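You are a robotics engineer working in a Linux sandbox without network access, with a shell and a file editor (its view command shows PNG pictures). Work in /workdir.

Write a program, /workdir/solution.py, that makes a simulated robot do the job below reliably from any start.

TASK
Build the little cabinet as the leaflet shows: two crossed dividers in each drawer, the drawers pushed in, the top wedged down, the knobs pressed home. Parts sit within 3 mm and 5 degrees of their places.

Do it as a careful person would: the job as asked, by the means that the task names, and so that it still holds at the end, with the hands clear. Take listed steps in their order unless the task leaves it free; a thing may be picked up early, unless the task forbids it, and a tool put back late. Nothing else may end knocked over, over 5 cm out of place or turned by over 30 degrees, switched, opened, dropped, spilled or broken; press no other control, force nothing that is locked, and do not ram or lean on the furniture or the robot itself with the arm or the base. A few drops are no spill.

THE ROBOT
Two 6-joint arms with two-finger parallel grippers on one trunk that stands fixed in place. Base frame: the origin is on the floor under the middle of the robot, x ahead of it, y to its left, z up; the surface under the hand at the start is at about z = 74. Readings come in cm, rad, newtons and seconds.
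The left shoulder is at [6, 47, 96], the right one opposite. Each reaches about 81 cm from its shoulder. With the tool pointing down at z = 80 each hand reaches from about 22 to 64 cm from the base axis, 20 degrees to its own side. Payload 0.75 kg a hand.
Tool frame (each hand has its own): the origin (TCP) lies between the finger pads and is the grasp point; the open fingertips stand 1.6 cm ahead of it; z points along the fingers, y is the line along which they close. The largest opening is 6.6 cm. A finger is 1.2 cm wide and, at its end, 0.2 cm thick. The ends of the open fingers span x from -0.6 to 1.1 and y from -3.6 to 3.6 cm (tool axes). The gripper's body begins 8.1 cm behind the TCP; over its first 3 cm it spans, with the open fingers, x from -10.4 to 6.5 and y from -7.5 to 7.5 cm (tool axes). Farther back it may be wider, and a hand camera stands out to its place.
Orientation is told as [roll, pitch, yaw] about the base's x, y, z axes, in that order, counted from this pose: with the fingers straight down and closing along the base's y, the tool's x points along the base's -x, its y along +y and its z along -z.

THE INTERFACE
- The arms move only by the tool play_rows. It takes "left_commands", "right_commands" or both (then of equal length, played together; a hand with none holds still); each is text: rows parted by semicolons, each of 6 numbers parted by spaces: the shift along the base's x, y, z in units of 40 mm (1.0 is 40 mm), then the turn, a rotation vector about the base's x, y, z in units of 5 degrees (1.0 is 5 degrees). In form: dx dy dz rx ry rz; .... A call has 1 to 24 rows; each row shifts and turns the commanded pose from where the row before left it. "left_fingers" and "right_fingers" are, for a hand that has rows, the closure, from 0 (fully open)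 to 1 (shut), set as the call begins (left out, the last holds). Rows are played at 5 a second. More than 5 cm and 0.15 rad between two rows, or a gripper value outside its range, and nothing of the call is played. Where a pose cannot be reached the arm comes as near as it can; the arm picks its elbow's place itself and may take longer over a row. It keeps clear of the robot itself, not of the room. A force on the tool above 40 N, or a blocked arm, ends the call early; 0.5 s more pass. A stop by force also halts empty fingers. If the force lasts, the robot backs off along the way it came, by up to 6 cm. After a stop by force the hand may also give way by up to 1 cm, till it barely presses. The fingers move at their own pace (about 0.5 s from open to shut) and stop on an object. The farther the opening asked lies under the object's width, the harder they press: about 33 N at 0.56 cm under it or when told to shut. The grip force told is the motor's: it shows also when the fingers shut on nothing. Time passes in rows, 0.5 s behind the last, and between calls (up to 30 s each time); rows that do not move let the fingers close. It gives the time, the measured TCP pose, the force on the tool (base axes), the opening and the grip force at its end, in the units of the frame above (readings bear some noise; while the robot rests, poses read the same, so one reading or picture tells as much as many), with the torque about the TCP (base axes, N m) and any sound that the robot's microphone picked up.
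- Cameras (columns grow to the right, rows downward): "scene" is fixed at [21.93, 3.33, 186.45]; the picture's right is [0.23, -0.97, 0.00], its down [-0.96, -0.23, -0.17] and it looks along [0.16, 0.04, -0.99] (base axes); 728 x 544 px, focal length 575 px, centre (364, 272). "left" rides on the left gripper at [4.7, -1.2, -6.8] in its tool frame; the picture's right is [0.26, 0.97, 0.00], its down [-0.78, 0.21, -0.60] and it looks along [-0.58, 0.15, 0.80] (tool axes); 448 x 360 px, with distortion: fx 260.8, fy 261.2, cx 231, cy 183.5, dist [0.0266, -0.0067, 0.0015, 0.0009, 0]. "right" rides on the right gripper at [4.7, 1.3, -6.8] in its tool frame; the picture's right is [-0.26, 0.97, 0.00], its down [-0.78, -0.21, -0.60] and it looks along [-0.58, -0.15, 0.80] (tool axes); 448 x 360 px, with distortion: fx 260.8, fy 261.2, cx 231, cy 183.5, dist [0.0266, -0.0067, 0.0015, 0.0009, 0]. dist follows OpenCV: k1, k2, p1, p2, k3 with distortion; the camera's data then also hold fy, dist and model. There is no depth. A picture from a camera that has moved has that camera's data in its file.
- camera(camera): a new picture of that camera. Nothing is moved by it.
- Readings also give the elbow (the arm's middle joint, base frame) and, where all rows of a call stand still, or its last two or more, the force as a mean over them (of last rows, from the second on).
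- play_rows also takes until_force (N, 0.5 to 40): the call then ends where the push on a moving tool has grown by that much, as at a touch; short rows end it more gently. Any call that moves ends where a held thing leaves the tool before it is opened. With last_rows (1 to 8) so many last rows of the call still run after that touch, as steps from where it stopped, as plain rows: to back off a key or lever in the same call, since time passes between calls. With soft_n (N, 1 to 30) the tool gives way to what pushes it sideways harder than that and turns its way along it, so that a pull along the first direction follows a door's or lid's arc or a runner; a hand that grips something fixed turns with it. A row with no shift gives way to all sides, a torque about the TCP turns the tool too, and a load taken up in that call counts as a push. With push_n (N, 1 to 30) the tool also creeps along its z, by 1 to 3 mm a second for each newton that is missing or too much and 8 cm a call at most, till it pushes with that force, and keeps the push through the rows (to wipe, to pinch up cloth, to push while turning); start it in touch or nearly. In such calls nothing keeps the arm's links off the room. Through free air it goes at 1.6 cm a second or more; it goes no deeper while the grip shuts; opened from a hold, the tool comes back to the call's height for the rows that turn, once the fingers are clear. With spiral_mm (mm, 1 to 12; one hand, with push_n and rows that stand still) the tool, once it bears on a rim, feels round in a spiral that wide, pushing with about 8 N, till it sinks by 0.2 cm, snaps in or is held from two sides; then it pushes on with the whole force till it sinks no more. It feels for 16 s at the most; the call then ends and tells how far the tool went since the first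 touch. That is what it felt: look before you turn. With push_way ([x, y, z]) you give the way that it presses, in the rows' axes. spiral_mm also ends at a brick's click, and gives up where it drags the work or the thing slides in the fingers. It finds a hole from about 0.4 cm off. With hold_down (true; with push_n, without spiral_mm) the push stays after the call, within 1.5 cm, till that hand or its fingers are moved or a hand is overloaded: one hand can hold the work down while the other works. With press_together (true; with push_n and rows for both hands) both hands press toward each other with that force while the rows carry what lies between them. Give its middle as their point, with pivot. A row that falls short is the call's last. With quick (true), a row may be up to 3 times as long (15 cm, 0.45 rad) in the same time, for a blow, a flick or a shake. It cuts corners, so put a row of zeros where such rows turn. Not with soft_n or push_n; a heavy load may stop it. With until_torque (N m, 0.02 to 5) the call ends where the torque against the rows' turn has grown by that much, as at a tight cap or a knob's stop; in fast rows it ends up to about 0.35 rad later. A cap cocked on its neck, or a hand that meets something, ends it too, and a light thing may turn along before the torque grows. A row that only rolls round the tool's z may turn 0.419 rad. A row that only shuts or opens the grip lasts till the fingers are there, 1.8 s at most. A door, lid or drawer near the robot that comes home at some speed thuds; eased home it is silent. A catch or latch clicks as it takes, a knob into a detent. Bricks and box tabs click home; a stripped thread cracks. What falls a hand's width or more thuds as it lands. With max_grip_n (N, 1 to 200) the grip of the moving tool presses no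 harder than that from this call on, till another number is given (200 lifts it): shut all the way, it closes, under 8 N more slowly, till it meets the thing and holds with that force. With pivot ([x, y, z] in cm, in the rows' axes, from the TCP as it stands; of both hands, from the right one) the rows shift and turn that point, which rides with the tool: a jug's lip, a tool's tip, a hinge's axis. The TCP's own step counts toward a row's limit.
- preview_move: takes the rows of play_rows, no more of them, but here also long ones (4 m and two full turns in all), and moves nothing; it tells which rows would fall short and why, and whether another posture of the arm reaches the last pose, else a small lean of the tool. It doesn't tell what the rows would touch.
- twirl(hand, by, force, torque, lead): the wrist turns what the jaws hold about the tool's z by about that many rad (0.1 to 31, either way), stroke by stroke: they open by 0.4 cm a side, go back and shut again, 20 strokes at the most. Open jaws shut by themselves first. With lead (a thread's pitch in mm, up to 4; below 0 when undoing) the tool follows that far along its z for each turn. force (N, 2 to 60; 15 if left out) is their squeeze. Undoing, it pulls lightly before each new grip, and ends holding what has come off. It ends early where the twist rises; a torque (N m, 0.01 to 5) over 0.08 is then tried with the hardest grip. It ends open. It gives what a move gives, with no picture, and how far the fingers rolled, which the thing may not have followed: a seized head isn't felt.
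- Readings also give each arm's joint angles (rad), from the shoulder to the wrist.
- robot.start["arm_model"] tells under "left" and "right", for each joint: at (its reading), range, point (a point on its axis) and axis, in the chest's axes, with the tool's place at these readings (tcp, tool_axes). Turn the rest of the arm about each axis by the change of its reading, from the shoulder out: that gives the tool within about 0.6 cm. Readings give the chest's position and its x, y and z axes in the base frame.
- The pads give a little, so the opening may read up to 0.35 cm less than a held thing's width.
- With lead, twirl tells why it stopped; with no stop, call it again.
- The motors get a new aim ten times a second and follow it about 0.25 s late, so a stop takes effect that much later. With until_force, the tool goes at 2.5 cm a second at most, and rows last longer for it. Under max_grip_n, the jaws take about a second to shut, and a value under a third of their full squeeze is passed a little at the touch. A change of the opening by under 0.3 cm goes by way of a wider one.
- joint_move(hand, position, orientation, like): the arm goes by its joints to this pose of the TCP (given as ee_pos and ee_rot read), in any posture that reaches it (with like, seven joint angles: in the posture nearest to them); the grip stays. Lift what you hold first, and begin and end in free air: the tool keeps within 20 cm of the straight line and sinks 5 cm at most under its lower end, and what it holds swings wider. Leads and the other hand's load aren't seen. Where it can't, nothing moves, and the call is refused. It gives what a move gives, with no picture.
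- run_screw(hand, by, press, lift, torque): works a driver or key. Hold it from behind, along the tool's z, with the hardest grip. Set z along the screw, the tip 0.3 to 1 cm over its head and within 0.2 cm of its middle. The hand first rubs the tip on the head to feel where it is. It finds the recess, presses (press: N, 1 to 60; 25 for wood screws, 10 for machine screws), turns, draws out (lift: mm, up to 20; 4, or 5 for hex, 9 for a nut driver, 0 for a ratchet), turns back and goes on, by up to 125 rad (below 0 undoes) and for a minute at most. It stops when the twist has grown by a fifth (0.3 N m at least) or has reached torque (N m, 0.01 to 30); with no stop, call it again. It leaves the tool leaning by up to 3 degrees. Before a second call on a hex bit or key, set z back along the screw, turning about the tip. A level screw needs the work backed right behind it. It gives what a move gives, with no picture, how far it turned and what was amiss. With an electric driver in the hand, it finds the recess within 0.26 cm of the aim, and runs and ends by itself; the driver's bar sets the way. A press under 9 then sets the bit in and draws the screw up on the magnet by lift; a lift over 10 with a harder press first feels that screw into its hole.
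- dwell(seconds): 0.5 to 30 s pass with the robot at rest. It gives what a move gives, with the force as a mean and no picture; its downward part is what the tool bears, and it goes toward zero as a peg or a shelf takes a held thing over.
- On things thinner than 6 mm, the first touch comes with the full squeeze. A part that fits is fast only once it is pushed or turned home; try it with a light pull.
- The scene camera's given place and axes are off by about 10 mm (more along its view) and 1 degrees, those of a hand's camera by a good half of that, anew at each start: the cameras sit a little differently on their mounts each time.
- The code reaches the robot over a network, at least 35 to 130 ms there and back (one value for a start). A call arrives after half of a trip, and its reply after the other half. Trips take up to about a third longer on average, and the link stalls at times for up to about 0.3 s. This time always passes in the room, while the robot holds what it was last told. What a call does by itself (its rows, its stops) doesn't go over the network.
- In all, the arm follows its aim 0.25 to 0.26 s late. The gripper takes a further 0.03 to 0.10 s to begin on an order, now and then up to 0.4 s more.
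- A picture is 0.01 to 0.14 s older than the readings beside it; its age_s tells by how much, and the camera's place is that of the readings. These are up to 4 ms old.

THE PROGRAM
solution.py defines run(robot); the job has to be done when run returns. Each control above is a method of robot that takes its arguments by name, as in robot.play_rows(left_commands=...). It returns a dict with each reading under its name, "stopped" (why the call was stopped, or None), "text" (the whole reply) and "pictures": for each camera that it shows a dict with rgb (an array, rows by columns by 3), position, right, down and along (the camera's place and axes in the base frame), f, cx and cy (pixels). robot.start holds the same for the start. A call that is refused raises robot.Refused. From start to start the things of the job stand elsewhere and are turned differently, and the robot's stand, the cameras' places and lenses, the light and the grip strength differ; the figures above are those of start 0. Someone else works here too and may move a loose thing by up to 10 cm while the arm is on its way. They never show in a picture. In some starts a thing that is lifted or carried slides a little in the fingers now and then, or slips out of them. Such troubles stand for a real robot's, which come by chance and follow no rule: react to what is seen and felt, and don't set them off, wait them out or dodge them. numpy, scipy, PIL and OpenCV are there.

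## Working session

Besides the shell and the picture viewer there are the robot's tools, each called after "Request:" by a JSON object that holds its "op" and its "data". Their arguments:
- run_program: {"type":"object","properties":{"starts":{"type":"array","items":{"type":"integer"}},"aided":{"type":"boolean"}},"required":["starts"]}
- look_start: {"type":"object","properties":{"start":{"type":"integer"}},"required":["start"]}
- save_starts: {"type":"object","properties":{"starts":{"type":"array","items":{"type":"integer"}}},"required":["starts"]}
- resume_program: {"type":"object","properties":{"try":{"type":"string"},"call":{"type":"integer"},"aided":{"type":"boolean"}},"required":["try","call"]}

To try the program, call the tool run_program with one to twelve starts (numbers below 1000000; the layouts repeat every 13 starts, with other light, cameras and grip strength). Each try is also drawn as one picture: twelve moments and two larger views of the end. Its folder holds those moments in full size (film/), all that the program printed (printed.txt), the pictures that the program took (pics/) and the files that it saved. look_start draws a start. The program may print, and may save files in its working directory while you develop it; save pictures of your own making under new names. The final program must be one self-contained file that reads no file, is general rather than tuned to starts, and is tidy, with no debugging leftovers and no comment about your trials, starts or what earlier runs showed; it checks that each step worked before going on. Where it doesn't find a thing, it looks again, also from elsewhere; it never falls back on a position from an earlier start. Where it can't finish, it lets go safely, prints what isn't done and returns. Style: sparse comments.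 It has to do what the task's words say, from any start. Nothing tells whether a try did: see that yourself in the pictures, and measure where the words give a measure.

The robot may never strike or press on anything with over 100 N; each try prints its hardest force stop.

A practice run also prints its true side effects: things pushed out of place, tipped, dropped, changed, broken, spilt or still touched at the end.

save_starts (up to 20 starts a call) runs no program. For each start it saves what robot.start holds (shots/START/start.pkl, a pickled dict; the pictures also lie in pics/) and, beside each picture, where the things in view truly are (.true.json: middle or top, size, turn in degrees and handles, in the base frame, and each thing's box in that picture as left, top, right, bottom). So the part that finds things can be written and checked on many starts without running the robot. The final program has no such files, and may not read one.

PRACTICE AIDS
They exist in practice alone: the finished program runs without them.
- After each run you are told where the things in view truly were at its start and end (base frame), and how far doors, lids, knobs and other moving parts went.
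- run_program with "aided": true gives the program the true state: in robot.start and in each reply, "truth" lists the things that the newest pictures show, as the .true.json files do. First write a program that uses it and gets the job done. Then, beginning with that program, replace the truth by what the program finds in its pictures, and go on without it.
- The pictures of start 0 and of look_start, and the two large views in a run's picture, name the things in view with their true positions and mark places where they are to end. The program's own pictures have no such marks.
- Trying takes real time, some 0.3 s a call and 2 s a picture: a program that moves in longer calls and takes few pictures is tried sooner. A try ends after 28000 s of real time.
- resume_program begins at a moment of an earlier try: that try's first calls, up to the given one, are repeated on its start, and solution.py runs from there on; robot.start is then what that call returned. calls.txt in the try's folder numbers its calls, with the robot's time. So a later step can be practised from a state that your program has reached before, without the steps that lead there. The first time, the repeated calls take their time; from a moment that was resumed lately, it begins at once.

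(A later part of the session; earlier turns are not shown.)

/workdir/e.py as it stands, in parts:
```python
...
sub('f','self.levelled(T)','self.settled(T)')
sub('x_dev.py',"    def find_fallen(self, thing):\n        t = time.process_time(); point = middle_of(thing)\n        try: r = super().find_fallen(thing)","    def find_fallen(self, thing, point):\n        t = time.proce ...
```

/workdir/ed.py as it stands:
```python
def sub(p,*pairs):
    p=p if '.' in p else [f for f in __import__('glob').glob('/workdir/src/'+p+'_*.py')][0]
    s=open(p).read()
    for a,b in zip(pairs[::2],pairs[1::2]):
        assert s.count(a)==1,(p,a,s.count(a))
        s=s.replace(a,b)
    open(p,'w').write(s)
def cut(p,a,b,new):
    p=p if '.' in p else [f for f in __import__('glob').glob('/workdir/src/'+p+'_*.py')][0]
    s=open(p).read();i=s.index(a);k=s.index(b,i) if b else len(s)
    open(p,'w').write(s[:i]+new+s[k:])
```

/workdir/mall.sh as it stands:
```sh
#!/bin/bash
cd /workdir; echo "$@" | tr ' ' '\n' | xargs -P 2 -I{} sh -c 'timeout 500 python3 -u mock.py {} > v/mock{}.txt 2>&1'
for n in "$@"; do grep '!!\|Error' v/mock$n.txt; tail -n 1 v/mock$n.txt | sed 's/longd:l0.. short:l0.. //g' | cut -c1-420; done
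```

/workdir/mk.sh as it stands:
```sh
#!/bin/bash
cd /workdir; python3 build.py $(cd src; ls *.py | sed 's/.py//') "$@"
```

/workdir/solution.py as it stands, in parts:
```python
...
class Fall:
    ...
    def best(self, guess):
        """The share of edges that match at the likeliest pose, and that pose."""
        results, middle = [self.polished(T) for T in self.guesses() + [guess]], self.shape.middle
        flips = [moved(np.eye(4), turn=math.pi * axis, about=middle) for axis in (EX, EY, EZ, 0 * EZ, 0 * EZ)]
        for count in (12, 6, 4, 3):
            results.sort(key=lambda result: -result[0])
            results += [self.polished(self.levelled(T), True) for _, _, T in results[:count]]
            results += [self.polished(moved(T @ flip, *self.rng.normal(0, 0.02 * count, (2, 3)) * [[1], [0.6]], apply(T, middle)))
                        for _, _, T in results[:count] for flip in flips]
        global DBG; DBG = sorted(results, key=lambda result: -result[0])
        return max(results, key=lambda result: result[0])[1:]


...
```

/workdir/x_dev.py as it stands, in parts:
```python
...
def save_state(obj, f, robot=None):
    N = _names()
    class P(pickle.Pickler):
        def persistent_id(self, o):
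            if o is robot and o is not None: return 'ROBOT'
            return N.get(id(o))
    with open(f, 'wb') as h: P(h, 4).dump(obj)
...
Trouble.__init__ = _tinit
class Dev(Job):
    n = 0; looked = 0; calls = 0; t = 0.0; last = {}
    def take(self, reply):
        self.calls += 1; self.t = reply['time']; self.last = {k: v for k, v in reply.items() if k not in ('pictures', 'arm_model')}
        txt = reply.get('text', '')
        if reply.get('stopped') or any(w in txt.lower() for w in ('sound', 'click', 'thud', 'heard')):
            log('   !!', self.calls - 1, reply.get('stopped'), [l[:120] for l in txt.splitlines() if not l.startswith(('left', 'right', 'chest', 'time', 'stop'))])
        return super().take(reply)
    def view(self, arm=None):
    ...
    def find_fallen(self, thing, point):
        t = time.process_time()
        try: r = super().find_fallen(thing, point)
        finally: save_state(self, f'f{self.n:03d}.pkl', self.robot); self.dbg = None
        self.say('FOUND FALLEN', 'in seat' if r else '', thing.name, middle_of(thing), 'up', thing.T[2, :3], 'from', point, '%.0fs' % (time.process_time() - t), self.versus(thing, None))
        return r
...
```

```bash
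cd /workdir && cat src/i_survey.py; cat t45.py; cat t47.py
```

```text
NAMES = {FOOT: "foot", TOP: "top", DRAWER: "drawer", SIDES[1]: "left side", SIDES[-1]: "right side", BACK: "back",
         LONG_DIVIDER: "long divider", SHORT_DIVIDER: "short divider", WEDGE: "wedge", KNOB: "knob",
         PANEL_RACK: "panel rack", DIVIDER_RACK: "divider rack", KNOB_BLOCK: "block"}
QUARTER = math.pi / 2
# The ways in which the small parts lie, the usual one first.
RESTS = {WEDGE: [resting(WEDGE, turn) for turn in (np.zeros(3), EX * QUARTER, -EX * QUARTER,
                                                   rotvec(rot(EY * 0.098) @ rot(EX * math.pi)))],
         KNOB: [resting(KNOB, EY * turn) for turn in (QUARTER, 0.385, -QUARTER)]}


def part(shape, local=None, parent=None):
    return Frame(resting(shape) if local is None else local, parent, shape, NAMES[shape])


def panel_rack():
    rack = part(PANEL_RACK)
    return [rack, part(SIDES[1], pose((0, 6, 2.2)), rack), part(SIDES[-1], pose((0, -1.02, 2.2)), rack),
            part(BACK, moved(flat(0, -6.02, 0.55, -QUARTER), turn=0.037 * EX), rack)]


def divider_rack():
    rack = part(DIVIDER_RACK)
    return [rack] + [part(shape, slot, rack) for slot, shape in SLOTS]


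def middle_of(thing):
    return apply(thing.T, thing.shape.middle)


class Survey(Bench):
    """Finds the parts and learns the errors of the cameras and the arms."""

    def all_of(self, *shapes):
        return [thing for thing in self.things if thing.shape in shapes]

    def the(self, shape):
        return self.all_of(shape)[0]

    def find_mounts(self):
        for arm in self.arms:
            view = View(self.robot.start["pictures"][arm.side], arm.camera)
            Fit([view], arm.fingers, arm.fingers, [arm.camera], spread((0.5, 0.5, 0.9), 0.007), 3).search(4, 4000)

    def spot(self, view, members, yaws, besides=(), count=4):
        """Puts an assembly where the scene picture shows it; tells how well it matches there."""
        root, results = members[0], []
        root.local = rest = resting(root.shape)
        known = [thing for thing in self.things if thing not in members] + list(besides)
        for T in flat_places(view, members, np.array(yaws) * DEG, count, known):
            root.local = T @ rest
            fit = Fit([view], members, members + known, [root], lying(root.T, 0.6, 0.06), 3).refine((4, 3, 2))
            results.append((fit.score, fit.overall(), root.local))
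        _, match, root.local = max(results, key=lambda result: result[0])
        return match

    def spot_plates(self, view):
        """The top and the foot have one outline, so both ways of telling them apart are tried."""
        results = []
        for shapes in ((TOP, FOOT), (FOOT, TOP)):
            first, second = plates = [part(shape) for shape in shapes]
            matches = [self.spot(view, [first], range(0, 180, 5)), self.spot(view, [second], range(0, 180, 5), [first])]
            results.append(list(zip(plates, matches)))
        return max(results, key=lambda result: sum(match for _, match in result))

    def find_large_parts(self, view):
        def keep(members, match):
            if match < 0.55:
                raise Trouble(f"the {members[0].name} is not to be seen")
            self.add(members[0], lying(members[0].T, 6, 0.2, 0.02, 0.002))
            for member in members[1:]:
                self.add(member, spread(0.07, (0.015, 0.03 if member.shape is BACK else 0.01, 0.01)))
        self.things.clear()
        for members in ([part(DRAWER)] for _ in range(3)):
            keep(members, self.spot(view, members, range(0, 360, 5)))
        for plate, match in self.spot_plates(view):
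            keep([plate], match)
        for members in (panel_rack(), divider_rack(), [part(KNOB_BLOCK)]):
            keep(members, self.spot(view, members, range(-20, 21, 5)))
        self.learn([view], near=True)

    def find_again(self, view, root, match):
        """Searches a scene picture for a better place of a large part; tells how well it then matches."""
        members, before = [root] + [thing for thing in self.things if thing.parent and thing.root is root], root.local
        found = self.spot(view, members, yaw_of(before) / DEG + np.arange(-45, 46, 5))
        if found < max(0.65, match + 0.08) or norm(root.place - before[:3, 3]) > 20:
            root.local = before
            return match
        self.belief.reset(root, lying(root.T, 0.3, 0.03, 0.02, 0.002))
        self.learn([view], near=True)
        return found

    def astray(self, matches, limit):
        """The large parts on the table that do not match the pictures."""
        return [thing for thing, share in matches.items()
                if share < limit and thing.parent is None and thing.shape not in (*RESTS, *BOARDS) and thing not in self.lost]

    def check_scene(self):
        """Looks at the whole table and finds anew what has been moved; tells whether all was found."""
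        matches = self.look(None)
        return all([self.find_again(self.views[0], thing, matches[thing]) > 0.55 for thing in self.astray(matches, 0.7)])

    def map_table(self, view):
        self.table, leaflet = table_and_leaflet(view, self.things)
        self.fixtures[1:] = [Frame(np.eye(4), None, leaflet)] if leaflet else []

    def candidates(self, view):
        """What may be a wedge or a knob in the view, the plainest first."""
        return [part(shape, flat(*place, 0, yaw or 0) @ RESTS[shape][0])
                for place, yaw in dark_spots(view, self.things, self.table) for shape in [KNOB if yaw is None else WEDGE]]

    def note_small_parts(self, view):
        self.spots = self.candidates(view)[:5 - len(self.all_of(WEDGE, KNOB))]

    def recognise(self, view, place):
        """The small part that a close view shows about a place, or None."""
        fits = []
        for shape, rests in RESTS.items():
            for k, rest in enumerate(rests):
                for yaw in range(0, 360, 360 if shape is KNOB and k != 1 else 30):
                    thing = part(shape, flat(*place[:2], 0, yaw * DEG) @ rest)
                    fit = Fit([view], [thing], self.things + [thing], [thing], lying(thing.T, 0.6, 0.15), 2.5)
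                    for twist in fit.guesses(1, 600):
                        fit.step_by(twist)
                        fits.append((fit.refine((4, 2)), 1.0 if k else 1.08))
        fits.sort(key=lambda entry: -entry[0].score * entry[1])
        fits = [(fit.search(2, 600), odds) for fit, odds in fits[:6]]
        if fits:
            best = max(fits, key=lambda entry: entry[0].score * entry[1])[0]
            if best.overall() > 0.55:
                return best.shown[0]
        return None

    def identify(self, spot):
        """Looks at a spot closely; gives the part that lies there, or None."""
        point, thing = middle_of(spot), None
        for arm in sorted(self.arms, key=lambda arm: norm(point - SHOULDER[arm.side])):
            across = spot.T[:3, 1] * (spot.shape is WEDGE)
            if arm.held is None and self.observe(arm, [spot], point, 15, lambda along: abs(along @ across) - 4 * abs(along[2] + 0.75)):
                self.look(arm)
                thing = self.recognise(self.views[0], point)
                if thing:
                    self.add(thing, lying(thing.T, 0.3, 0.05, 0.02, 0.002))
                    self.learn(self.views, near=True)
                    break
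        self.spots.remove(spot)
        return thing

    def find_fallen(self, thing, point):
        """Searches about a point for a large part that may lie in any way; gives the seat that it has dropped into, if any."""
        known, seats = [other for other in self.things if other.root is not thing], list(filter(None, (thing.home, thing.seat)))
        arm = min(self.arms, key=lambda arm: (arm.held is not None, norm(point - SHOULDER[arm.side])))
        side, thinnest = self.rng.normal(size=3), (thing.shape.high - thing.shape.low).argmin()
        self.look(None)
        views = [self.views[0].frozen(self.fixtures[1:])]
        for subjects, distance, liking in (([], 14, lambda along: along @ side - 5 * abs(along[2] + 0.85)),
                                           ([thing], 9, lambda along: 2 * abs(along @ thing.T[:3, thinnest]) - along @ side / 2)):
            if self.observe(arm, subjects, middle_of(thing) if subjects else point, distance + 1.6 * thing.shape.radius, liking):
                self.look(arm)
                views.append(self.views[0].frozen(self.fixtures[1:]))
            self.dbg = (thing, point, views)
            match, thing.local = Fall(views, thing.shape, point, known, self.rng).best([thing.T] + [seat.T for seat in seats])
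            self.belief.reset(thing, spread(0.2, 0.04))
        if match < 0.6:
            raise Trouble(f"the fallen {thing.name} is not to be seen")
        corners = thing.shape.corners
        return next((seat for seat in seats if seat.parent and np.allclose(
            np.sort(apply(inv(seat.T) @ thing.T, corners), 0), np.sort(corners, 0), atol=0.5)), None)

    def overviews(self):
        """Views of the table: from the scene camera, then from the hands."""
        for arm in self.arms:
            self.park(arm)
        self.check_scene()
        yield self.views[0]
        for x, y in itertools.product((35, 58), (-38, -14, 10, 34)):
            arm = self.left if y > 0 else self.right
            if self.observe(arm, [], vec(x, y, TABLE), 32, lambda along: -4 * along[2]):
                self.look(arm)
                yield self.views[0]

    def find_small_part(self, shape):
        """Searches the table till a loose wedge or knob is known."""
        views = self.overviews()
        while all(thing.parent for thing in self.all_of(shape)):
            if self.spots:
                self.identify(min(self.spots, key=lambda spot: spot.shape is not shape))
            elif view := next(views, None):
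                self.note_small_parts(view)
            else:
                raise Trouble(f"no {NAMES[shape]} is to be seen")

    def vantages(self, arm, point, distance):
        """Postures from which the hand's camera looks at the point, and the camera's pose at each."""
        for heading, lean, roll in itertools.product(range(0, 360, 30), (0, 22, 44, 66), (0, 60, 180, 300)):
            if lean or not roll:
                T = pose(R=tool_axes(heading * DEG, lean * DEG, roll * DEG))
                camera = T @ arm.camera.local
                T[:3, 3] = point - distance * camera[:3, 2] - camera[:3, 3]
                q = arm.solve(T) if camera[2, 2] < -0.15 else None
                if q is not None:
                    yield q, T @ arm.camera.local

    def observe(self, arm, subjects, point, distance=17.0, liking=lambda along: 0.0):
        """Brings a hand's camera to where it sees most of the subjects' edges near the point."""
        near = [t for t in self.obstacles([arm.tool]) + self.other(arm).body
                if norm(middle_of(t) - point) < distance + t.shape.radius + 5]
        options = [(0.5 * strain(q[None]) + 0.02 * rows_between(arm.q, q) - liking(camera[:3, 2]) + extra, q, camera[:3, 3])
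                   for scale, extra in ((1, 0), (1.4, 0.5), (2, 1.5)) for q, camera in self.vantages(arm, point, scale * distance)]
        rated = []
        for cost, q, eye in sorted(options, key=lambda option: option[0]):
            if len(rated) < 14 and self.clearance(arm, [q], None if arm.held else OPEN, self.cargo(arm))[0] > 1.5:
                for subject in subjects:
                    points = apply(subject.T, subject.shape.samples(apply(inv(subject.T), eye), 0.04)[0])
                    points = points[np.linalg.norm(points - point, axis=1) < 0.55 * distance]
                    for thing in near:
                        points = points[~thing.shape.hides(apply(inv(thing.T), eye), apply(inv(thing.T), points))]
                    cost -= math.log(len(points) + 1) / len(subjects)
                rated.append((cost, q))
        for _, q in sorted(rated, key=lambda option: option[0])[:3]:
            path = self.route(arm, q, None if arm.held else OPEN)
            if path:
                self.run_along(arm, path, None if arm.held else OPEN)
                return True
        return False

    def find_arm_errors(self):
        """Looks at the parts from several sides with each hand."""
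        foot, top, rack, dividers = map(self.the, (FOOT, TOP, PANEL_RACK, DIVIDER_RACK))
        drawers = sorted(self.all_of(DRAWER), key=lambda drawer: drawer.place[0])
        tours = {self.right: ((top, 20, 60), (foot, 80, 45), (rack, -20, 45), (top, 120, 70), (rack, 40, 70)),
                 self.left: ((drawers[1], -20, 60), (foot, -80, 45), (dividers, 20, 45), (drawers[0], -120, 70),
                             (drawers[2], -40, 70))}
        for arm, tour in tours.items():
            good = 0
            for thing, heading, dip in tour:
                wanted = rot(EZ * heading * DEG) @ rot(EY * dip * DEG) @ EX
                if self.observe(arm, [thing], thing.place + EZ * (8 if thing is rack else 1), 27 if good < 2 else 22,
                                lambda along: 6 * along @ wanted):
                    good += self.look(arm).get(thing, 0) > 0.5
            self.park(arm)
            if good < 3:
                raise Trouble(f"the {arm.side} hand's camera does not find the parts")
exec(open('/workdir/dev.py').read())
ims=[]
for f in sys.argv[1:]:
    j=load_state(f);th,point,j.views=j.dbg
    for v in j.views: v.frozen(j.fixtures[1:])
    j.views=j.views[:int(os.environ.get('NV',3))];point=vec(*point[:2],75.5)
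    known=[o for o in j.things if o.root is not th];views=j.views
    tr=j.true_of(th)
    t0=time.time();m,T=Fall(views,th.shape,point,known,j.rng).best([s.T for s in (th.home,th.seat) if s]);print(f,'%.1fs'%(time.time()-t0),'  true',tr and (tr['centre'],tr['foot_top_z'],tr.get('tilt'),tr['yaw']))
    seen=[]
    for a,b,th.local in DBG:
        if len(seen)<2 and all(np.abs(apply(th.T,th.shape.corners)-s).max()>0.6 for s in seen):
            seen.append(apply(th.T,th.shape.corners));z=seen[-1][:,2];print('  %.1f %.2f'%(a,b),middle_of(th).round(1),'z %.1f %.1f'%(z.min(),z.max()),th.T[2,:3].round(2))
    th.local=T
    for v in (j.views*2)[:2]:
        h=(50 if v.size[0]>500 else 150)*(1 if th.shape.radius<7 else 1.5)
        im=crop(v,middle_of(th),h,200/h,[th],step=2 if h<100 else 5)
        ims.append(label(im[::-1,::-1].copy() if h<100 else im,f[5:]))
grid(ims,4)
exec(open('/workdir/dev.py').read())
for f in sys.argv[1:]:
    j=load_state(f);th,point,views=j.dbg
    for a in j.arms: a.q=a.solve(PARKED[a.side]);a.refresh()
    t0=time.time();seat=divider_seat(j.all_of(DRAWER)[2],th.shape);p=j.plan(th,j.placings(th,seat));s=j.plan_stopover(th);t1=time.time()
    print(f,middle_of(th),th.T[2,:3],th.T[:3,1],'direct',p and p.cost,'stop',s and (s[0],s[1].own_way,s[2].grip.width,s[2].grip.T[:3,2]),'%.1fs'%(t1-t0))
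    if not s:
        mv=j.plan_move(th,th.place[:2],lambda:(j.plan_stopover(th) or [math.inf])[0],());t2=time.time();sh=j.plan_shove(th)
        print('   move',mv and (mv[0].place,mv[1].cost),'%.1fs'%(t2-t1),'shove',sh and (sh[0].side,sh[1][:3,3],sh[2][:3,3]),'%.1fs'%(time.time()-t2))
```

```bash
cd /workdir && python3 - <<'E'
from ed import *
sub('f', "        global DBG; DBG = sorted(results, key=lambda result: -result[0])\n", "")
sub('i', "            self.dbg = (thing, point, views)\n", "")
sub('x_dev.py', "class Dev(Job):", '''_Fall = Fall
class Fall(_Fall):
    def __init__(self, views, shape, point, things, rng):
        super().__init__(views, shape, point, things, rng); global LASTFALL; LASTFALL = (point, views); self.all = []
    def polished(self, T, level=False):
        r = super().polished(T, level); self.all.append(r); global DBG; DBG = sorted(self.all, key=lambda r: -r[0]); return r
class Dev(Job):''')
sub('x_dev.py', "        finally: save_state(self, f'f{self.n:03d}.pkl', self.robot); self.dbg = None", "        finally: self.dbg = (thing, *LASTFALL); save_state(self, f'f{self.n:03d}.pkl', self.robot); self.dbg = None")
E
./mk.sh && python3 -c "import solution" && wc solution.py && head -30 solution.py && (time ./mall.sh 2 3) 2>&1 | tail -20; ./mk.sh
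```

```text
2837 lines
  2837  17101 142612 solution.py
import collections
import contextlib
import functools
import itertools
import math

import cv2
import numpy as np
from scipy.sparse.csgraph import dijkstra
from scipy.spatial import ConvexHull
from scipy.spatial.transform import Rotation

# Lengths are in cm and angles in rad. A pose is a 4 x 4 matrix.

EX, EY, EZ = np.eye(3)
DEG = math.pi / 180
TOOL_DOWN = np.diag([-1.0, 1.0, -1.0])


def vec(*values):
    return np.array(values, float)


def unit(v):
    return v / np.linalg.norm(v)


def norm(v):
    return float(np.linalg.norm(v))

2 site [44.  7.] 0 sim 907 cpu 65 wedge:l3.0 foot:l1.2 lefts:l1.8 right:r0.7 back:r2.2 back:l1.1 longd:l1.2 short:l1.1 drawe:l2.9 pushd:l1.0 drawe:l1.6 pushd:l0.7 drawe:l0.5 top:r1.0 wedge:l2.0 wedge:r2.4 wedge:r1.7 knob:r2.9 pusht:l4.1 F:r16.7 pushk:l1.2 pusht:r5.6 F:l23.3 knob:r2.5 pusht:l6.9 F:r15.4 pushk:l1.0 pusht:r6.1 F:l23.3 knob:r2.0 pusht:l4.6 F:r16.5 pushk:l1.0 pusht:r6.2 F:l23.3
3 site [44.  3.] -10 sim 896 cpu 64 foot:l1.3 lefts:r1.3 right:r0.5 back:r2.4 longd:l1.4 short:l1.2 drawe:l2.9 pushd:l0.8 drawe:l1.6 pushd:l0.8 drawe:l0.6 top:r0.8 wedge:r2.0 wedge:l1.9 wedge:r1.5 knob:r2.9 pusht:l4.7 F:r16.6 pushk:l1.0 pusht:r4.3 F:l25.4 knob:r2.5 pusht:l7.6 F:r15.3 pushk:l0.8 pusht:r4.3 F:l25.4 knob:r2.9 pusht:l6.1 F:r15.7 pushk:l0.8 pusht:r5.0 F:l25.6

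real	1m5.834s
user	2m7.744s
sys	0m1.300s
2837 lines
```

Request:
{"op": "run_program", "data": {"starts": [28,29]}}

```text
start 28: the program ran to its end; ended at 694 s after 375 calls; force stops 0; side effects: cb back is still touched; picture: runs/041_start28/film.png
truly, at the start (base frame, cm): cabinet foot middle [45.1, 6.9, 75.1], turned -82.0 degrees; cabinet side middle [51.3, -7.9, 83.7], turned -90.0 degrees; cabinet side middle [51.3, -14.1, 83.7], turned -90.0 degrees; cabinet back middle [51.3, -19.7, 81.0], turned 0.0 degrees; cabinet top middle [34.2, -15.9, 76.0], turned -87.0 degrees; tusk wedge middle [62.3, -24.1, 74.6], turned 17.0 degrees; tusk wedge middle [62.6, 10.8, 74.6], turned -61.0 degrees; drawer box middle [31.8, 26.3, 75.8], turned -81.0 degrees; long divider middle [30.6, 44.0, 76.1], turned -90.0 degrees; short divider middle [35.0, 44.0, 76.1], turned -90.0 degrees; drawer box middle [44.8, 25.9, 75.8], turned -86.0 degrees; long divider middle [39.6, 44.0, 76.1], turned -90.0 degrees; short divider middle [44.0, 44.0, 76.1], turned -90.0 degrees; drawer box middle [60.5, 27.6, 75.8], turned -91.0 degrees; long divider middle [48.6, 44.0, 76.1], turned -90.0 degrees; short divider middle [53.0, 44.0, 76.1], turned -90.0 degrees
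truly, at the end (base frame, cm): cabinet foot middle [44.8, 6.6, 75.1], turned -90.0 degrees; cabinet side middle [44.8, 13.4, 83.7], turned -90.0 degrees; cabinet side middle [44.8, -0.3, 83.7], turned -90.0 degrees; cabinet back middle [30.5, 55.7, 100.6], turned 0.0 degrees; cabinet top middle [34.2, -15.9, 76.0], turned -87.0 degrees; tusk wedge middle [62.3, -24.1, 74.6], turned 17.0 degrees; tusk wedge middle [27.6, 7.2, 74.6], turned -147.0 degrees; drawer box middle [31.8, 26.3, 75.8], turned -81.0 degrees; long divider middle [30.6, 44.0, 76.1], turned -90.0 degrees; short divider middle [35.0, 44.0, 76.1], turned -90.0 degrees; drawer box middle [44.8, 25.9, 75.8], turned -86.0 degrees; long divider middle [39.6, 44.0, 76.1], turned -90.0 degrees; short divider middle [44.0, 44.0, 76.1], turned -90.0 degrees; drawer box middle [60.5, 27.6, 75.8], turned -91.0 degrees; long divider middle [48.6, 44.0, 76.1], turned -90.0 degrees; short divider middle [53.0, 44.0, 76.1], turned -90.0 degrees
Not done, because the foot is not where it was: back, long divider 1, short divider 1, long divider 2, short divider 2, long divider 3, short divider 3, bottom drawer, middle drawer, top drawer, top, left wedge, right wedge, bottom knob, middle knob, top knob, last check

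start 29: the program ran to its end; ended at 1363 s after 862 calls; force stops 0; side effects: none; picture: runs/041_start29/film.png
truly, at the start (base frame, cm): cabinet foot middle [46.5, 4.1, 75.1], turned -24.0 degrees; cabinet side middle [51.3, -12.9, 83.7], turned -90.0 degrees; cabinet side middle [51.3, -19.1, 83.7], turned -90.0 degrees; cabinet back middle [51.3, -24.7, 81.0], turned 0.0 degrees; cabinet top middle [35.2, -18.8, 76.0], turned -92.0 degrees; tusk wedge middle [30.3, -48.2, 74.6], turned -16.0 degrees; tusk wedge middle [53.9, -38.2, 74.6], turned 92.0 degrees; drawer box middle [30.5, 23.7, 75.8], turned -91.0 degrees; long divider middle [30.6, 39.0, 76.1], turned -90.0 degrees; short divider middle [35.0, 39.0, 76.1], turned -90.0 degrees; drawer box middle [43.2, 23.4, 75.8], turned -85.0 degrees; long divider middle [39.6, 39.0, 76.1], turned -90.0 degrees; short divider middle [44.0, 39.0, 76.1], turned -90.0 degrees; drawer box middle [60.9, 23.8, 75.8], turned -91.0 degrees; long divider middle [48.6, 39.0, 76.1], turned -90.0 degrees; short divider middle [53.0, 39.0, 76.1], turned -90.0 degrees
truly, at the end (base frame, cm): cabinet foot middle [44.3, 2.3, 75.1], turned -101.0 degrees; cabinet side middle [45.6, 9.0, 83.7], turned -101.0 degrees; cabinet side middle [43.0, -4.4, 83.7], turned -101.0 degrees; cabinet top middle [44.2, 2.3, 91.2], turned -101.0 degrees; tusk wedge middle [42.8, -5.1, 91.0], turned -101.0 degrees; tusk wedge middle [45.7, 9.6, 91.0], turned 79.0 degrees; drawer box middle [43.8, 2.4, 78.0], turned -101.0 degrees; drawer box middle [43.9, 2.3, 82.6], turned -101.0 degrees; drawer box middle [43.8, 2.3, 87.2], turned -101.0 degrees; drawer knob middle [38.6, 3.4, 87.5], turned 92.0 degrees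; drawer knob middle [38.6, 3.4, 82.8], turned 78.0 degrees; drawer knob middle [38.5, 3.5, 78.2], turned -102.0 degrees
The cabinet is built.
```

View /workdir/runs/041_start28/film.png

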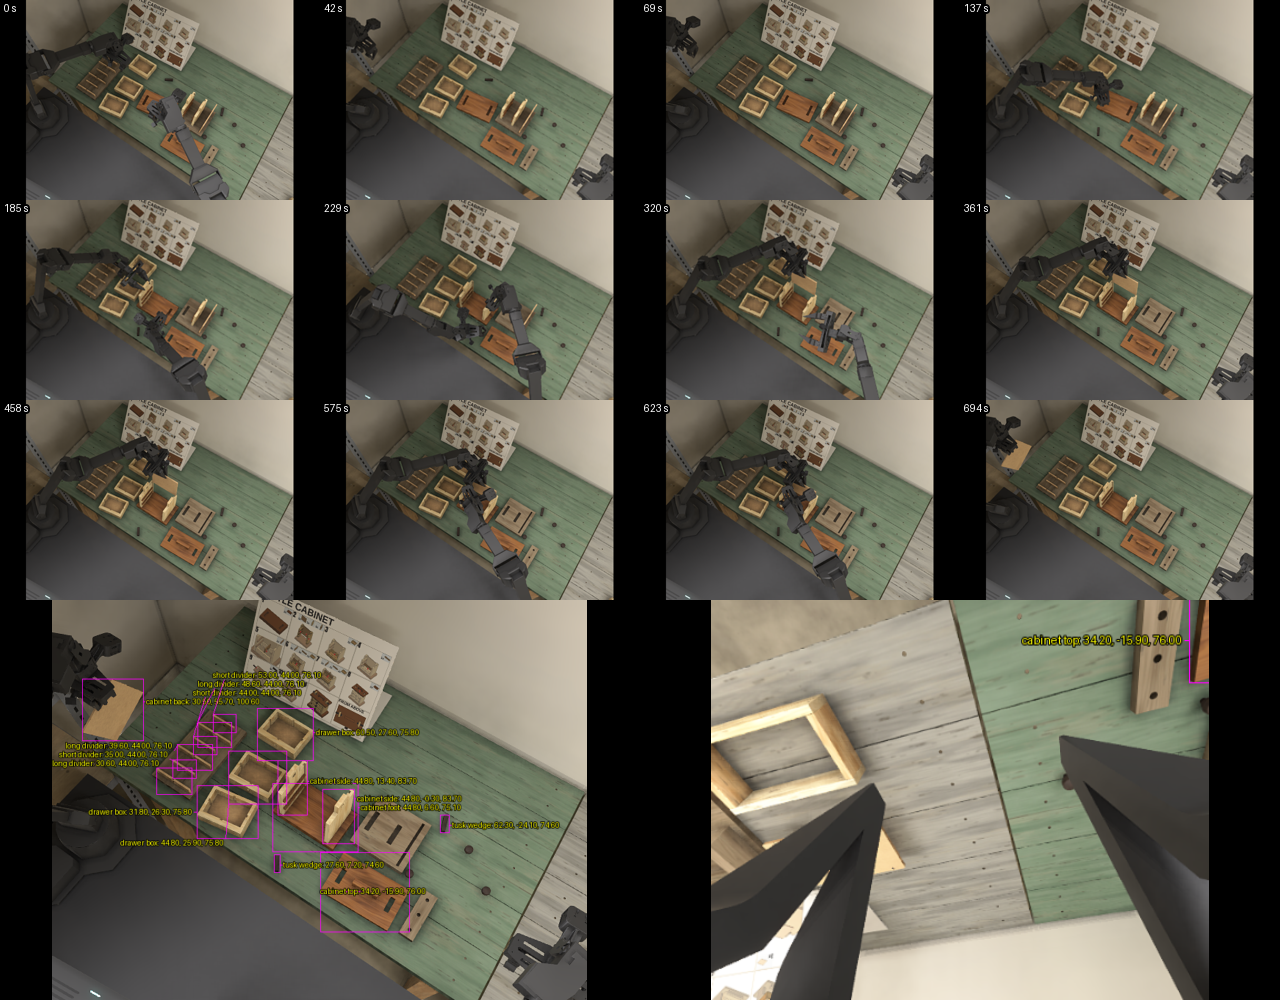

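```bash
cd /workdir; ls runs/041_start28 runs/041_start28/pics | head -30; ls runs/041_start28/pics | wc -l; cut -c1-110 runs/041_start28/calls.txt | sed -n 150,380p | awk '{print $1,$2,$3,$4,$5,$6}' | tr '\n' ';' | cut -c1-6000
```

```text
runs/041_start28:
calls.txt
film
film.png
pics
printed.txt
solution.py

runs/041_start28/pics:
000_left.json
000_left.png
000_right.json
000_right.png
000_scene.json
000_scene.png
003_scene.json
003_scene.png
006_right.json
006_right.png
008_right.json
008_right.png
011_right.json
011_right.png
015_right.json
015_right.png
019_right.json
019_right.png
023_left.json
023_left.png
026_left.json
304
150 313.0 s play_rows  ;151 313.1 s camera  ;152 314.2 s play_rows  ;153 314.2 s camera  ;154 320.4 s play_rows  ;155 325.9 s play_rows  ;156 326.6 s play_rows  ;157 326.6 s camera  ;158 327.8 s play_rows  ;159 329.0 s play_rows  ;160 329.0 s camera  ;161 329.1 s camera  ;162 330.6 s play_rows  ;163 330.6 s camera  ;164 330.7 s camera  ;165 332.5 s play_rows  ;166 334.1 s play_rows  ;167 335.5 s play_rows  ;168 335.5 s camera  ;169 335.6 s camera  ;170 338.7 s play_rows  ;171 338.7 s camera  ;172 338.8 s camera  ;173 340.6 s camera  ;174 347.4 s play_rows  ;175 347.5 s camera  ;176 354.1 s play_rows  ;177 359.5 s play_rows  ;178 360.6 s play_rows  ;179 360.7 s camera  ;180 362.0 s play_rows  ;181 362.1 s camera  ;182 363.4 s play_rows  ;183 363.4 s camera  ;184 369.4 s play_rows  ;185 374.9 s play_rows  ;186 375.0 s camera  ;187 376.0 s play_rows  ;188 376.8 s play_rows  ;189 377.6 s play_rows  ;190 379.0 s play_rows  ;191 379.0 s camera  ;192 379.1 s camera  ;193 380.9 s play_rows  ;194 380.9 s camera  ;195 381.0 s camera  ;196 383.2 s play_rows  ;197 384.6 s play_rows  ;198 385.9 s play_rows  ;199 386.0 s camera  ;200 386.0 s camera  ;201 389.0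 s play_rows  ;202 389.0 s camera  ;203 389.1 s camera  ;204 390.8 s camera  ;205 397.3 s play_rows  ;206 403.2 s play_rows  ;207 408.5 s play_rows  ;208 409.7 s play_rows  ;209 409.7 s camera  ;210 412.2 s play_rows  ;211 412.2 s camera  ;212 413.4 s play_rows  ;213 413.4 s camera  ;214 419.8 s play_rows  ;215 425.1 s play_rows  ;216 425.2 s camera  ;217 426.0 s play_rows  ;218 426.8 s play_rows  ;219 427.5 s play_rows  ;220 428.7 s play_rows  ;221 428.7 s camera  ;222 428.8 s camera  ;223 430.2 s play_rows  ;224 430.2 s camera  ;225 430.3 s camera  ;226 432.1 s play_rows  ;227 433.4 s play_rows  ;228 434.8 s play_rows  ;229 436.2 s play_rows  ;230 436.2 s camera  ;231 436.3 s camera  ;232 438.1 s camera  ;233 445.2 s play_rows  ;234 445.2 s camera  ;235 451.7 s play_rows  ;236 457.1 s play_rows  ;237 457.8 s play_rows  ;238 457.9 s camera  ;239 459.1 s play_rows  ;240 459.2 s camera  ;241 460.5 s play_rows  ;242 460.6 s camera  ;243 466.9 s play_rows  ;244 472.3 s play_rows  ;245 472.4 s camera  ;246 473.4 s play_rows  ;247 474.1 s play_rows  ;248 474.9 s play_rows  ;249 476.2 s play_rows  ;250 476.3 s camera  ;251 476.3 s camera  ;252 477.8 s play_rows  ;253 477.8 s camera  ;254 477.9 s camera  ;255 479.7 s play_rows  ;256 481.0 s play_rows  ;257 482.4 s play_rows  ;258 484.0 s play_rows  ;259 484.0 s camera  ;260 484.1 s camera  ;261 485.7 s camera  ;262 492.7 s play_rows  ;263 498.8 s play_rows  ;264 504.1 s play_rows  ;265 504.2 s camera  ;266 506.6 s play_rows  ;267 506.7 s camera  ;268 508.0 s play_rows  ;269 508.1 s camera  ;270 514.8 s play_rows  ;271 520.2 s play_rows  ;272 520.3 s camera  ;273 521.3 s play_rows  ;274 522.0 s play_rows  ;275 522.8 s play_rows  ;276 524.0 s play_rows  ;277 524.0 s camera  ;278 524.0 s camera  ;279 525.5 s play_rows  ;280 525.5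 s camera  ;281 525.6 s camera  ;282 527.6 s play_rows  ;283 529.0 s play_rows  ;284 530.3 s play_rows  ;285 530.4 s camera  ;286 530.4 s camera  ;287 531.9 s camera  ;288 538.4 s play_rows  ;289 538.4 s camera  ;290 545.0 s play_rows  ;291 550.4 s play_rows  ;292 550.4 s camera  ;293 551.7 s play_rows  ;294 551.8 s camera  ;295 553.1 s play_rows  ;296 553.1 s camera  ;297 559.3 s play_rows  ;298 564.7 s play_rows  ;299 564.7 s camera  ;300 565.7 s play_rows  ;301 567.1 s play_rows  ;302 567.1 s camera  ;303 567.2 s camera  ;304 568.6 s play_rows  ;305 568.6 s camera  ;306 568.7 s camera  ;307 570.5 s play_rows  ;308 571.8 s play_rows  ;309 573.2 s play_rows  ;310 573.2 s camera  ;311 573.3 s camera  ;312 575.3 s camera  ;313 581.5 s play_rows  ;314 587.6 s play_rows  ;315 593.0 s play_rows  ;316 593.7 s play_rows  ;317 593.8 s camera  ;318 596.2 s play_rows  ;319 596.2 s camera  ;320 597.6 s play_rows  ;321 597.6 s camera  ;322 604.0 s play_rows  ;323 609.4 s play_rows  ;324 609.4 s camera  ;325 610.5 s play_rows  ;326 611.2 s play_rows  ;327 612.0 s play_rows  ;328 613.3 s play_rows  ;329 613.4 s camera  ;330 613.4 s camera  ;331 614.8 s play_rows  ;332 614.8 s camera  ;333 614.9 s camera  ;334 617.0 s play_rows  ;335 617.1 s camera  ;336 617.1 s camera  ;337 618.9 s play_rows  ;338 620.2 s play_rows  ;339 621.6 s play_rows  ;340 621.6 s camera  ;341 621.7 s camera  ;342 622.8 s camera  ;343 629.4 s play_rows  ;344 629.5 s camera  ;345 636.1 s play_rows  ;346 641.5 s play_rows  ;347 641.5 s camera  ;348 642.9 s play_rows  ;349 642.9 s camera  ;350 644.3 s play_rows  ;351 644.3 s camera  ;352 650.7 s play_rows  ;353 656.1 s play_rows  ;354 656.1 s camera  ;355 657.1 s play_rows  ;356 658.1 s play_rows  ;357 658.9 s play_rows  ;358 660.2 s play_rows  ;359 660.3 s camera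  ;360 660.3 s camera  ;361 661.6 s play_rows  ;362 661.7 s camera  ;363 661.8 s camera  ;364 663.4 s play_rows  ;365 664.7 s play_rows  ;366 666.1 s play_rows  ;367 667.5 s play_rows  ;368 667.5 s camera  ;369 667.5 s camera  ;370 668.7 s camera  ;371 674.8 s play_rows  ;372 683.5 s play_rows  ;373 686.4 s play_rows  ;374 691.8 s play_rows  ;375 694.0 s play_rows  ;
```

```bash
cd /workdir && python3 - <<'E'
import cv2,glob,numpy as np
def g(n):
    f=glob.glob(f'runs/041_start28/pics/{n:03d}_*.png')[0];im=cv2.imread(f)
    if 'scene' not in f: im=im[::-1,::-1].copy()
    im=cv2.resize(im,(448,360));cv2.putText(im,f[-13:],(5,18),0,0.5,(0,255,255),1);return im
ns=[151,153,157,160,161,163,164,168,169,171,172,173]
cv2.imwrite('v/a.png',np.vstack([np.hstack([g(n) for n in ns[k:k+4]]) for k in range(0,12,4)]))
E
cat src/e_vision.py | sed -n 1,302p
```

```text
DIRECTIONS = 12


def spread(shift, turn):
    """Covariance of a pose from the deviations of its shift and turn, in its own axes."""
    return np.diag(np.concatenate([np.broadcast_to(shift, 3), np.broadcast_to(turn, 3)]) ** 2 + 1e-8)


def spread_about(T, shift, turn):
    """The same, with the deviations told at the pose T within the frame."""
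    carry = np.kron(np.eye(2), T[:3, :3])
    carry[:3, 3:] = skew(T[:3, 3]) @ T[:3, :3]
    return carry @ spread(shift, turn) @ carry.T


class Frame:
    """A pose that rides on its parent, with the shape that stands there, if any."""

    def __init__(self, local, parent=None, shape=None, name=""):
        self.local, self.parent, self.shape, self.name = local, parent, shape, name
        self.seat = self.home = None

    @property
    def T(self):
        return self.local if self.parent is None else self.parent.T @ self.local

    @property
    def place(self):
        return self.T[:3, 3]

    def put(self, T, parent=None):
        self.local, self.parent = T if parent is None else inv(parent.T) @ T, parent

    @property
    def root(self):
        return self if self.parent is None else self.parent.root

    def rides_on(self, other):
        return self is other or (self.parent is not None and self.parent.rides_on(other))

    def nudge(self, twist):
        self.local = self.local @ pose(twist[:3], rot(twist[3:]))

    def twist_to(self, local):
        step = inv(self.local) @ local
        return np.concatenate([step[:3, 3], rotvec(step[:3, :3])])


def given_pose(picture):
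    u, _, v = np.linalg.svd(np.array([picture["right"], picture["down"], picture["along"]], float).T)
    return pose(picture["position"], u @ v)


def edge_maps(image):
    """For each direction, how much of an edge runs that way through each pixel."""
    gx, gy = (cv2.Sobel(image, cv2.CV_32F, *order) / 8 for order in ((1, 0), (0, 1)))
    xx, xy, yy = (cv2.GaussianBlur(cv2.transform(a * b, np.ones((1, 3))), (0, 0), 0.8)
                  for a, b in ((gx, gx), (gx, gy), (gy, gy)))
    maps = []
    for k in range(DIRECTIONS):
        c, s = math.cos(k * math.pi / DIRECTIONS), math.sin(k * math.pi / DIRECTIONS)
        across = np.maximum(xx * (s * s) - xy * (2 * s * c) + yy * (c * c), 0)
        edge = np.maximum(np.sqrt(across) - 1.5 * np.sqrt(np.maximum(xx + yy - across, 0)), 0) ** 2
        maps.append((255 * edge / (edge + 36)).astype(np.uint8))
    return maps


def widened(maps, blur):
    kernel = np.ones((2 * blur - 1,) * 2, np.uint8)
    return np.array([cv2.GaussianBlur(cv2.dilate(m, kernel), (0, 0), 0.6 * blur) for m in maps])


def direction_index(rise, run):
    return np.round(np.arctan2(rise, run) * DIRECTIONS / math.pi).astype(int) % DIRECTIONS


class View:
    """A picture, the frame of its camera, and the robot's own parts that stand in the way."""

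    def __init__(self, picture, frame, blockers=()):
        self.frame, self.blockers = frame, list(blockers)
        self.rgb = np.asarray(picture["rgb"])
        self.focal = vec(picture["f"], picture.get("fy") or picture["f"])
        self.centre = vec(picture["cx"], picture["cy"])
        self.dist = np.zeros(5) if picture.get("dist") is None else np.array(picture["dist"], float)
        self.size = vec(*self.rgb.shape[1::-1])
        self.image = cv2.GaussianBlur(self.rgb.astype(np.float32), (0, 0), 0.7)
        self.image *= 110 / max(50.0, float(np.percentile(self.image, 65)))
        self._maps = {}

    def frozen(self, fixtures):
        """Keeps the view valid when the arms move on, and lets the fixtures block it too."""
        self.frame = Frame(self.frame.T)
        self.blockers = [Frame(member.T, None, member.shape) for member in self.blockers + fixtures]
        return self

    def lens(self, points):
        depth = np.maximum(points[..., 2], 0.1)
        x, y = points[..., 0] / depth, points[..., 1] / depth
        k1, k2, p1, p2, k3 = self.dist
        r2 = np.minimum(x * x + y * y, 2.0)
        gain = 1 + r2 * (k1 + r2 * (k2 + r2 * k3))
        return np.stack([x * gain + 2 * p1 * x * y + p2 * (r2 + 2 * x * x),
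                         y * gain + p1 * (r2 + 2 * y * y) + 2 * p2 * x * y], -1) * self.focal + self.centre

    def project(self, points):
        return self.lens(apply(inv(self.frame.T), points))

    def rays(self, pixels):
        K = np.array([[self.focal[0], 0, self.centre[0]], [0, self.focal[1], self.centre[1]], [0, 0, 1]])
        plain = cv2.undistortPoints(np.asarray(pixels, float).reshape(-1, 1, 2), K, self.dist).reshape(-1, 2)
        return np.column_stack([plain, np.ones(len(plain))]) @ self.frame.T[:3, :3].T

    def on_level(self, pixels, z):
        eye, rays = self.frame.place, self.rays(pixels)
        return eye + rays * ((z - eye[2]) / np.minimum(rays[:, 2], -1e-3))[:, None]

    def sees(self, points, things, margin=0.12):
        T = self.frame.T
        local = apply(inv(T), points)
        pixels = self.lens(local)
        seen = (local[:, 2] > 3.3) & np.all((pixels > 3) & (pixels < self.size - 4), 1)
        for group, grow in ((self.blockers, margin), (things, -0.006)):
            for thing in group:
                if seen.any():
                    back = inv(thing.T)
                    seen[seen] = ~thing.shape.hides(apply(back, T[:3, 3]), apply(back, points[seen]), grow)
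        return seen

    def maps(self, blur):
        if blur not in self._maps:
            if 0 not in self._maps:
                self._maps[0] = edge_maps(self.image)
            self._maps[blur] = widened(self._maps[0], blur)
        return self._maps[blur]

    def crossings(self, pixels, along, reach, keep=3):
        """Offsets and strengths of the strongest picture edges across each sample."""
        across = along[:, ::-1] * (-1, 1)
        steps = np.arange(-reach - 1, reach + 1.01, 0.5)
        profile = 0
        for k in (-1.5, 0, 1.5):
            grid = (pixels[:, None] + across[:, None] * steps[:, None] + along[:, None] * k).astype(np.float32)
            profile = profile + cv2.remap(self.image, grid[..., 0], grid[..., 1], cv2.INTER_LINEAR,
                                          borderMode=cv2.BORDER_REPLICATE) / 3
        slope = np.linalg.norm(profile[:, 2:] - profile[:, :-2], axis=2)
        before, here, after = slope[:, :-2], slope[:, 1:-1], slope[:, 2:]
        peaks = np.where((here >= after) & (here > before), here, 0)
        offsets = steps[2:-2] + 0.25 * (before - after) / np.minimum(before - 2 * here + after, -1e-6)
        best = np.argsort(-peaks, 1)[:, :keep]
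        strength = np.take_along_axis(peaks, best, 1)
        return np.where(strength > 0, np.take_along_axis(offsets, best, 1), 99), strength


class Outline:
    """Samples of the things' edges in one view, and how they move with the free frames."""

    def __init__(self, view, shown, things, free=(), step=5.0):
        self.view, self.shown = view, list(shown)
        T = view.frame.T
        points, ways, owner = [np.zeros((0, 3))], [np.zeros((0, 3))], [np.zeros(0, int)]
        for k, thing in enumerate(self.shown):
            M = thing.T
            p, w = thing.shape.samples(apply(inv(M), T[:3, 3]), step / view.focal[0])
            points.append(apply(M, p)), ways.append(w @ M[:3, :3].T), owner.append(np.full(len(p), k))
        points, ways, owner = np.concatenate(points), np.concatenate(ways), np.concatenate(owner)
        seen = view.sees(points, things)
        points, ways, self.owner = points[seen], ways[seen], owner[seen]
        self.points, self.pixels = points, view.project(points)
        slopes = np.stack([view.project(points + 0.001 * axis) - self.pixels for axis in np.eye(3)], -1) / 0.001
        along = np.einsum("nij,nj->ni", slopes, ways)
        self.along = along / np.maximum(np.linalg.norm(along, axis=1, keepdims=True), 1e-9)
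        self.motion = np.zeros((len(points), 2, 6 * len(free)))
        for k, frame in enumerate(free):
            sense = np.array([t.rides_on(frame) for t in self.shown], float)[self.owner] - view.frame.rides_on(frame)
            M = frame.T
            turning = np.cross(M[:3, :3].T, (points - M[:3, 3])[:, None]).transpose(0, 2, 1)
            self.motion[:, :, 6 * k:6 * k + 6] = sense[:, None, None] * np.concatenate(
                [slopes @ M[:3, :3], slopes @ turning], 2)
        self.across = np.einsum("ni,nij->nj", self.along[:, ::-1] * (-1, 1), self.motion)

    def merit(self, twists, blur):
        """Summed edge evidence for each of many twists."""
        maps = self.view.maps(blur)
        way = direction_index(self.along[:, 1], self.along[:, 0])
        u = (twists @ self.motion[:, 0].T + self.pixels[:, 0] + 0.5).astype(int).clip(0, maps.shape[2] - 1)
        v = (twists @ self.motion[:, 1].T + self.pixels[:, 1] + 0.5).astype(int).clip(0, maps.shape[1] - 1)
        return maps[way, v, u].sum(1) / 255


class Fit:
    """Moves the free frames, within their joint prior, till the shown things' edges match the views."""

    def __init__(self, views, shown, things, free, prior, step=5.0):
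        self.views, self.shown, self.things, self.step = views, list(shown), list(things), step
        self.free, self.prior = list(free), prior
        self.origin = self.state()
        self.weight = np.linalg.inv(self.prior)
        self.covariance, self.support, self.score = self.prior, {}, 0.0

    def outlines(self, step):
        found = [Outline(view, self.shown, self.things, self.free, step) for view in self.views]
        return [o for o in found if len(o.pixels)]

    def pull(self):
        return np.concatenate([frame.twist_to(local) for frame, local in zip(self.free, self.origin)])

    def state(self):
        return [frame.local for frame in self.free]

    def restore(self, state=None):
        for frame, local in zip(self.free, state or self.origin):
            frame.local = local

    def step_by(self, twist):
        for k, frame in enumerate(self.free):
            frame.nudge(twist[6 * k:6 * k + 6])

    def refine(self, reaches=(5, 3, 2)):
        for reach in reaches:
            outlines = self.outlines(self.step)
            if not outlines:
                self.support, self.score = {}, 0.0
                return self
            found = [o.view.crossings(o.pixels, o.along, reach) for o in outlines]
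            offsets, strength = (np.concatenate(part) for part in zip(*found))
            trust = np.clip((strength - 1.5) / 9, 0, 1) * (0.3 + 0.7 * strength / (strength[:, :1] + 1e-6))
            J = np.concatenate([o.across for o in outlines])
            pull, twist, rows = self.pull(), np.zeros(J.shape[1]), np.arange(len(J))
            for scale in np.geomspace(0.7 * reach, max(0.5, 0.2 * reach), 6):
                weights = trust / (1 + ((offsets - (J @ twist)[:, None]) / scale) ** 2) ** 2
                pick = weights.argmax(1)
                w = 0.5 * weights[rows, pick]
                H = J.T @ (J * w[:, None]) + self.weight
                twist = np.linalg.solve(H, J.T @ (w * offsets[rows, pick]) + self.weight @ pull)
            self.step_by(twist)
        self.covariance = np.linalg.inv(H)
        hit = (np.clip((strength - 1.5) / 5, 0, 1) * np.exp(-0.5 * ((offsets - (J @ twist)[:, None]) / 0.7) ** 2)).max(1)
        owner = np.concatenate([o.owner for o in outlines])
        self.support = {t: (float(hit[owner == k].mean()), int(np.sum(owner == k)))
                        for k, t in enumerate(self.shown) if np.any(owner == k)}
        pull = self.pull()
        self.score = float(np.sum(hit - 0.25) - 0.5 * pull @ self.weight @ pull)
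        return self

    def doubt(self):
        """By how many pixels the edges of the least certain thing may be off."""
        worst = 0.0
        for o in self.outlines(2 * self.step):
            variance = np.sum((o.across @ self.prior) * o.across, 1)
            worst = max(worst, np.max(np.bincount(o.owner, variance) / np.maximum(np.bincount(o.owner), 1)))
        return math.sqrt(worst)

    def guesses(self, count, tries):
        """Twists, drawn from the prior and bred, under which many edges match."""
        outlines = self.outlines(1.7 * self.step)
        if not outlines:
            return []
        J = np.concatenate([o.across for o in outlines])
        root = np.linalg.cholesky(self.prior)
        seen = J @ root
        doubt = math.sqrt(np.mean(np.sum(seen ** 2, 1)))
        gains, axes = np.linalg.eigh(seen.T @ seen / len(J))
        gains = np.sqrt(np.maximum(gains, 1e-12))
        rng = np.random.default_rng(0)
        flock = rng.normal(size=(tries, len(root))) * (gains > 0.3) * 1.3
        for blur in [b for b in (6, 4) if b < doubt] + [2, 1]:
            for _ in range(2):
                merit = sum(o.merit(flock @ (root @ axes).T, blur) for o in outlines) - 0.3 * np.sum(flock ** 2, 1)
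                leaders, order = [], np.argsort(-merit)
                while len(order) and len(leaders) < 24:
                    leaders.append(flock[order[0]])
                    order = order[np.linalg.norm((flock[order] - leaders[-1]) * gains, axis=1) > blur + 0.5]
                noise = np.minimum(0.5 * blur / gains, 0.5) * (gains > 0.3)
                flock = np.concatenate([leaders, np.repeat(leaders, 40, 0) + rng.normal(
                    size=(40 * len(leaders), len(root))) * noise])
        return [root @ axes @ leader for leader in leaders[:count]]

    def search(self, count=3, tries=2500):
        start, results = self.state(), []
        for twist in [np.zeros(len(self.prior))] + self.guesses(count, tries):
            self.restore(start)
            self.step_by(twist)
            self.refine((4, 2))
            results.append((self.score, self.state()))
        self.restore(max(results, key=lambda result: result[0])[1])
        return self.refine((3, 2))

    def matches(self):
        """For each thing that shows well enough, the share of its edges that were found; for one on the table, together
        with all that it bears."""
        found = {}
        for thing in self.things:
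            members = [entry for other, entry in self.support.items() if other is thing or other.root is thing]
            total = sum(count for _, count in members)
            if total >= (25 if thing.parent is None and thing.shape.radius > 5 else 8):
                found[thing] = sum(share * count for share, count in members) / total
        return found

    def overall(self, least=12):
        total = sum(count for _, count in self.support.values())
        return sum(share * count for share, count in self.support.values()) / total if total >= least else 0.0Traceback (most recent call last):
  File "<stdin>", line 7, in <module>
  File "<stdin>", line 3, in g
IndexError: list index out of range
```

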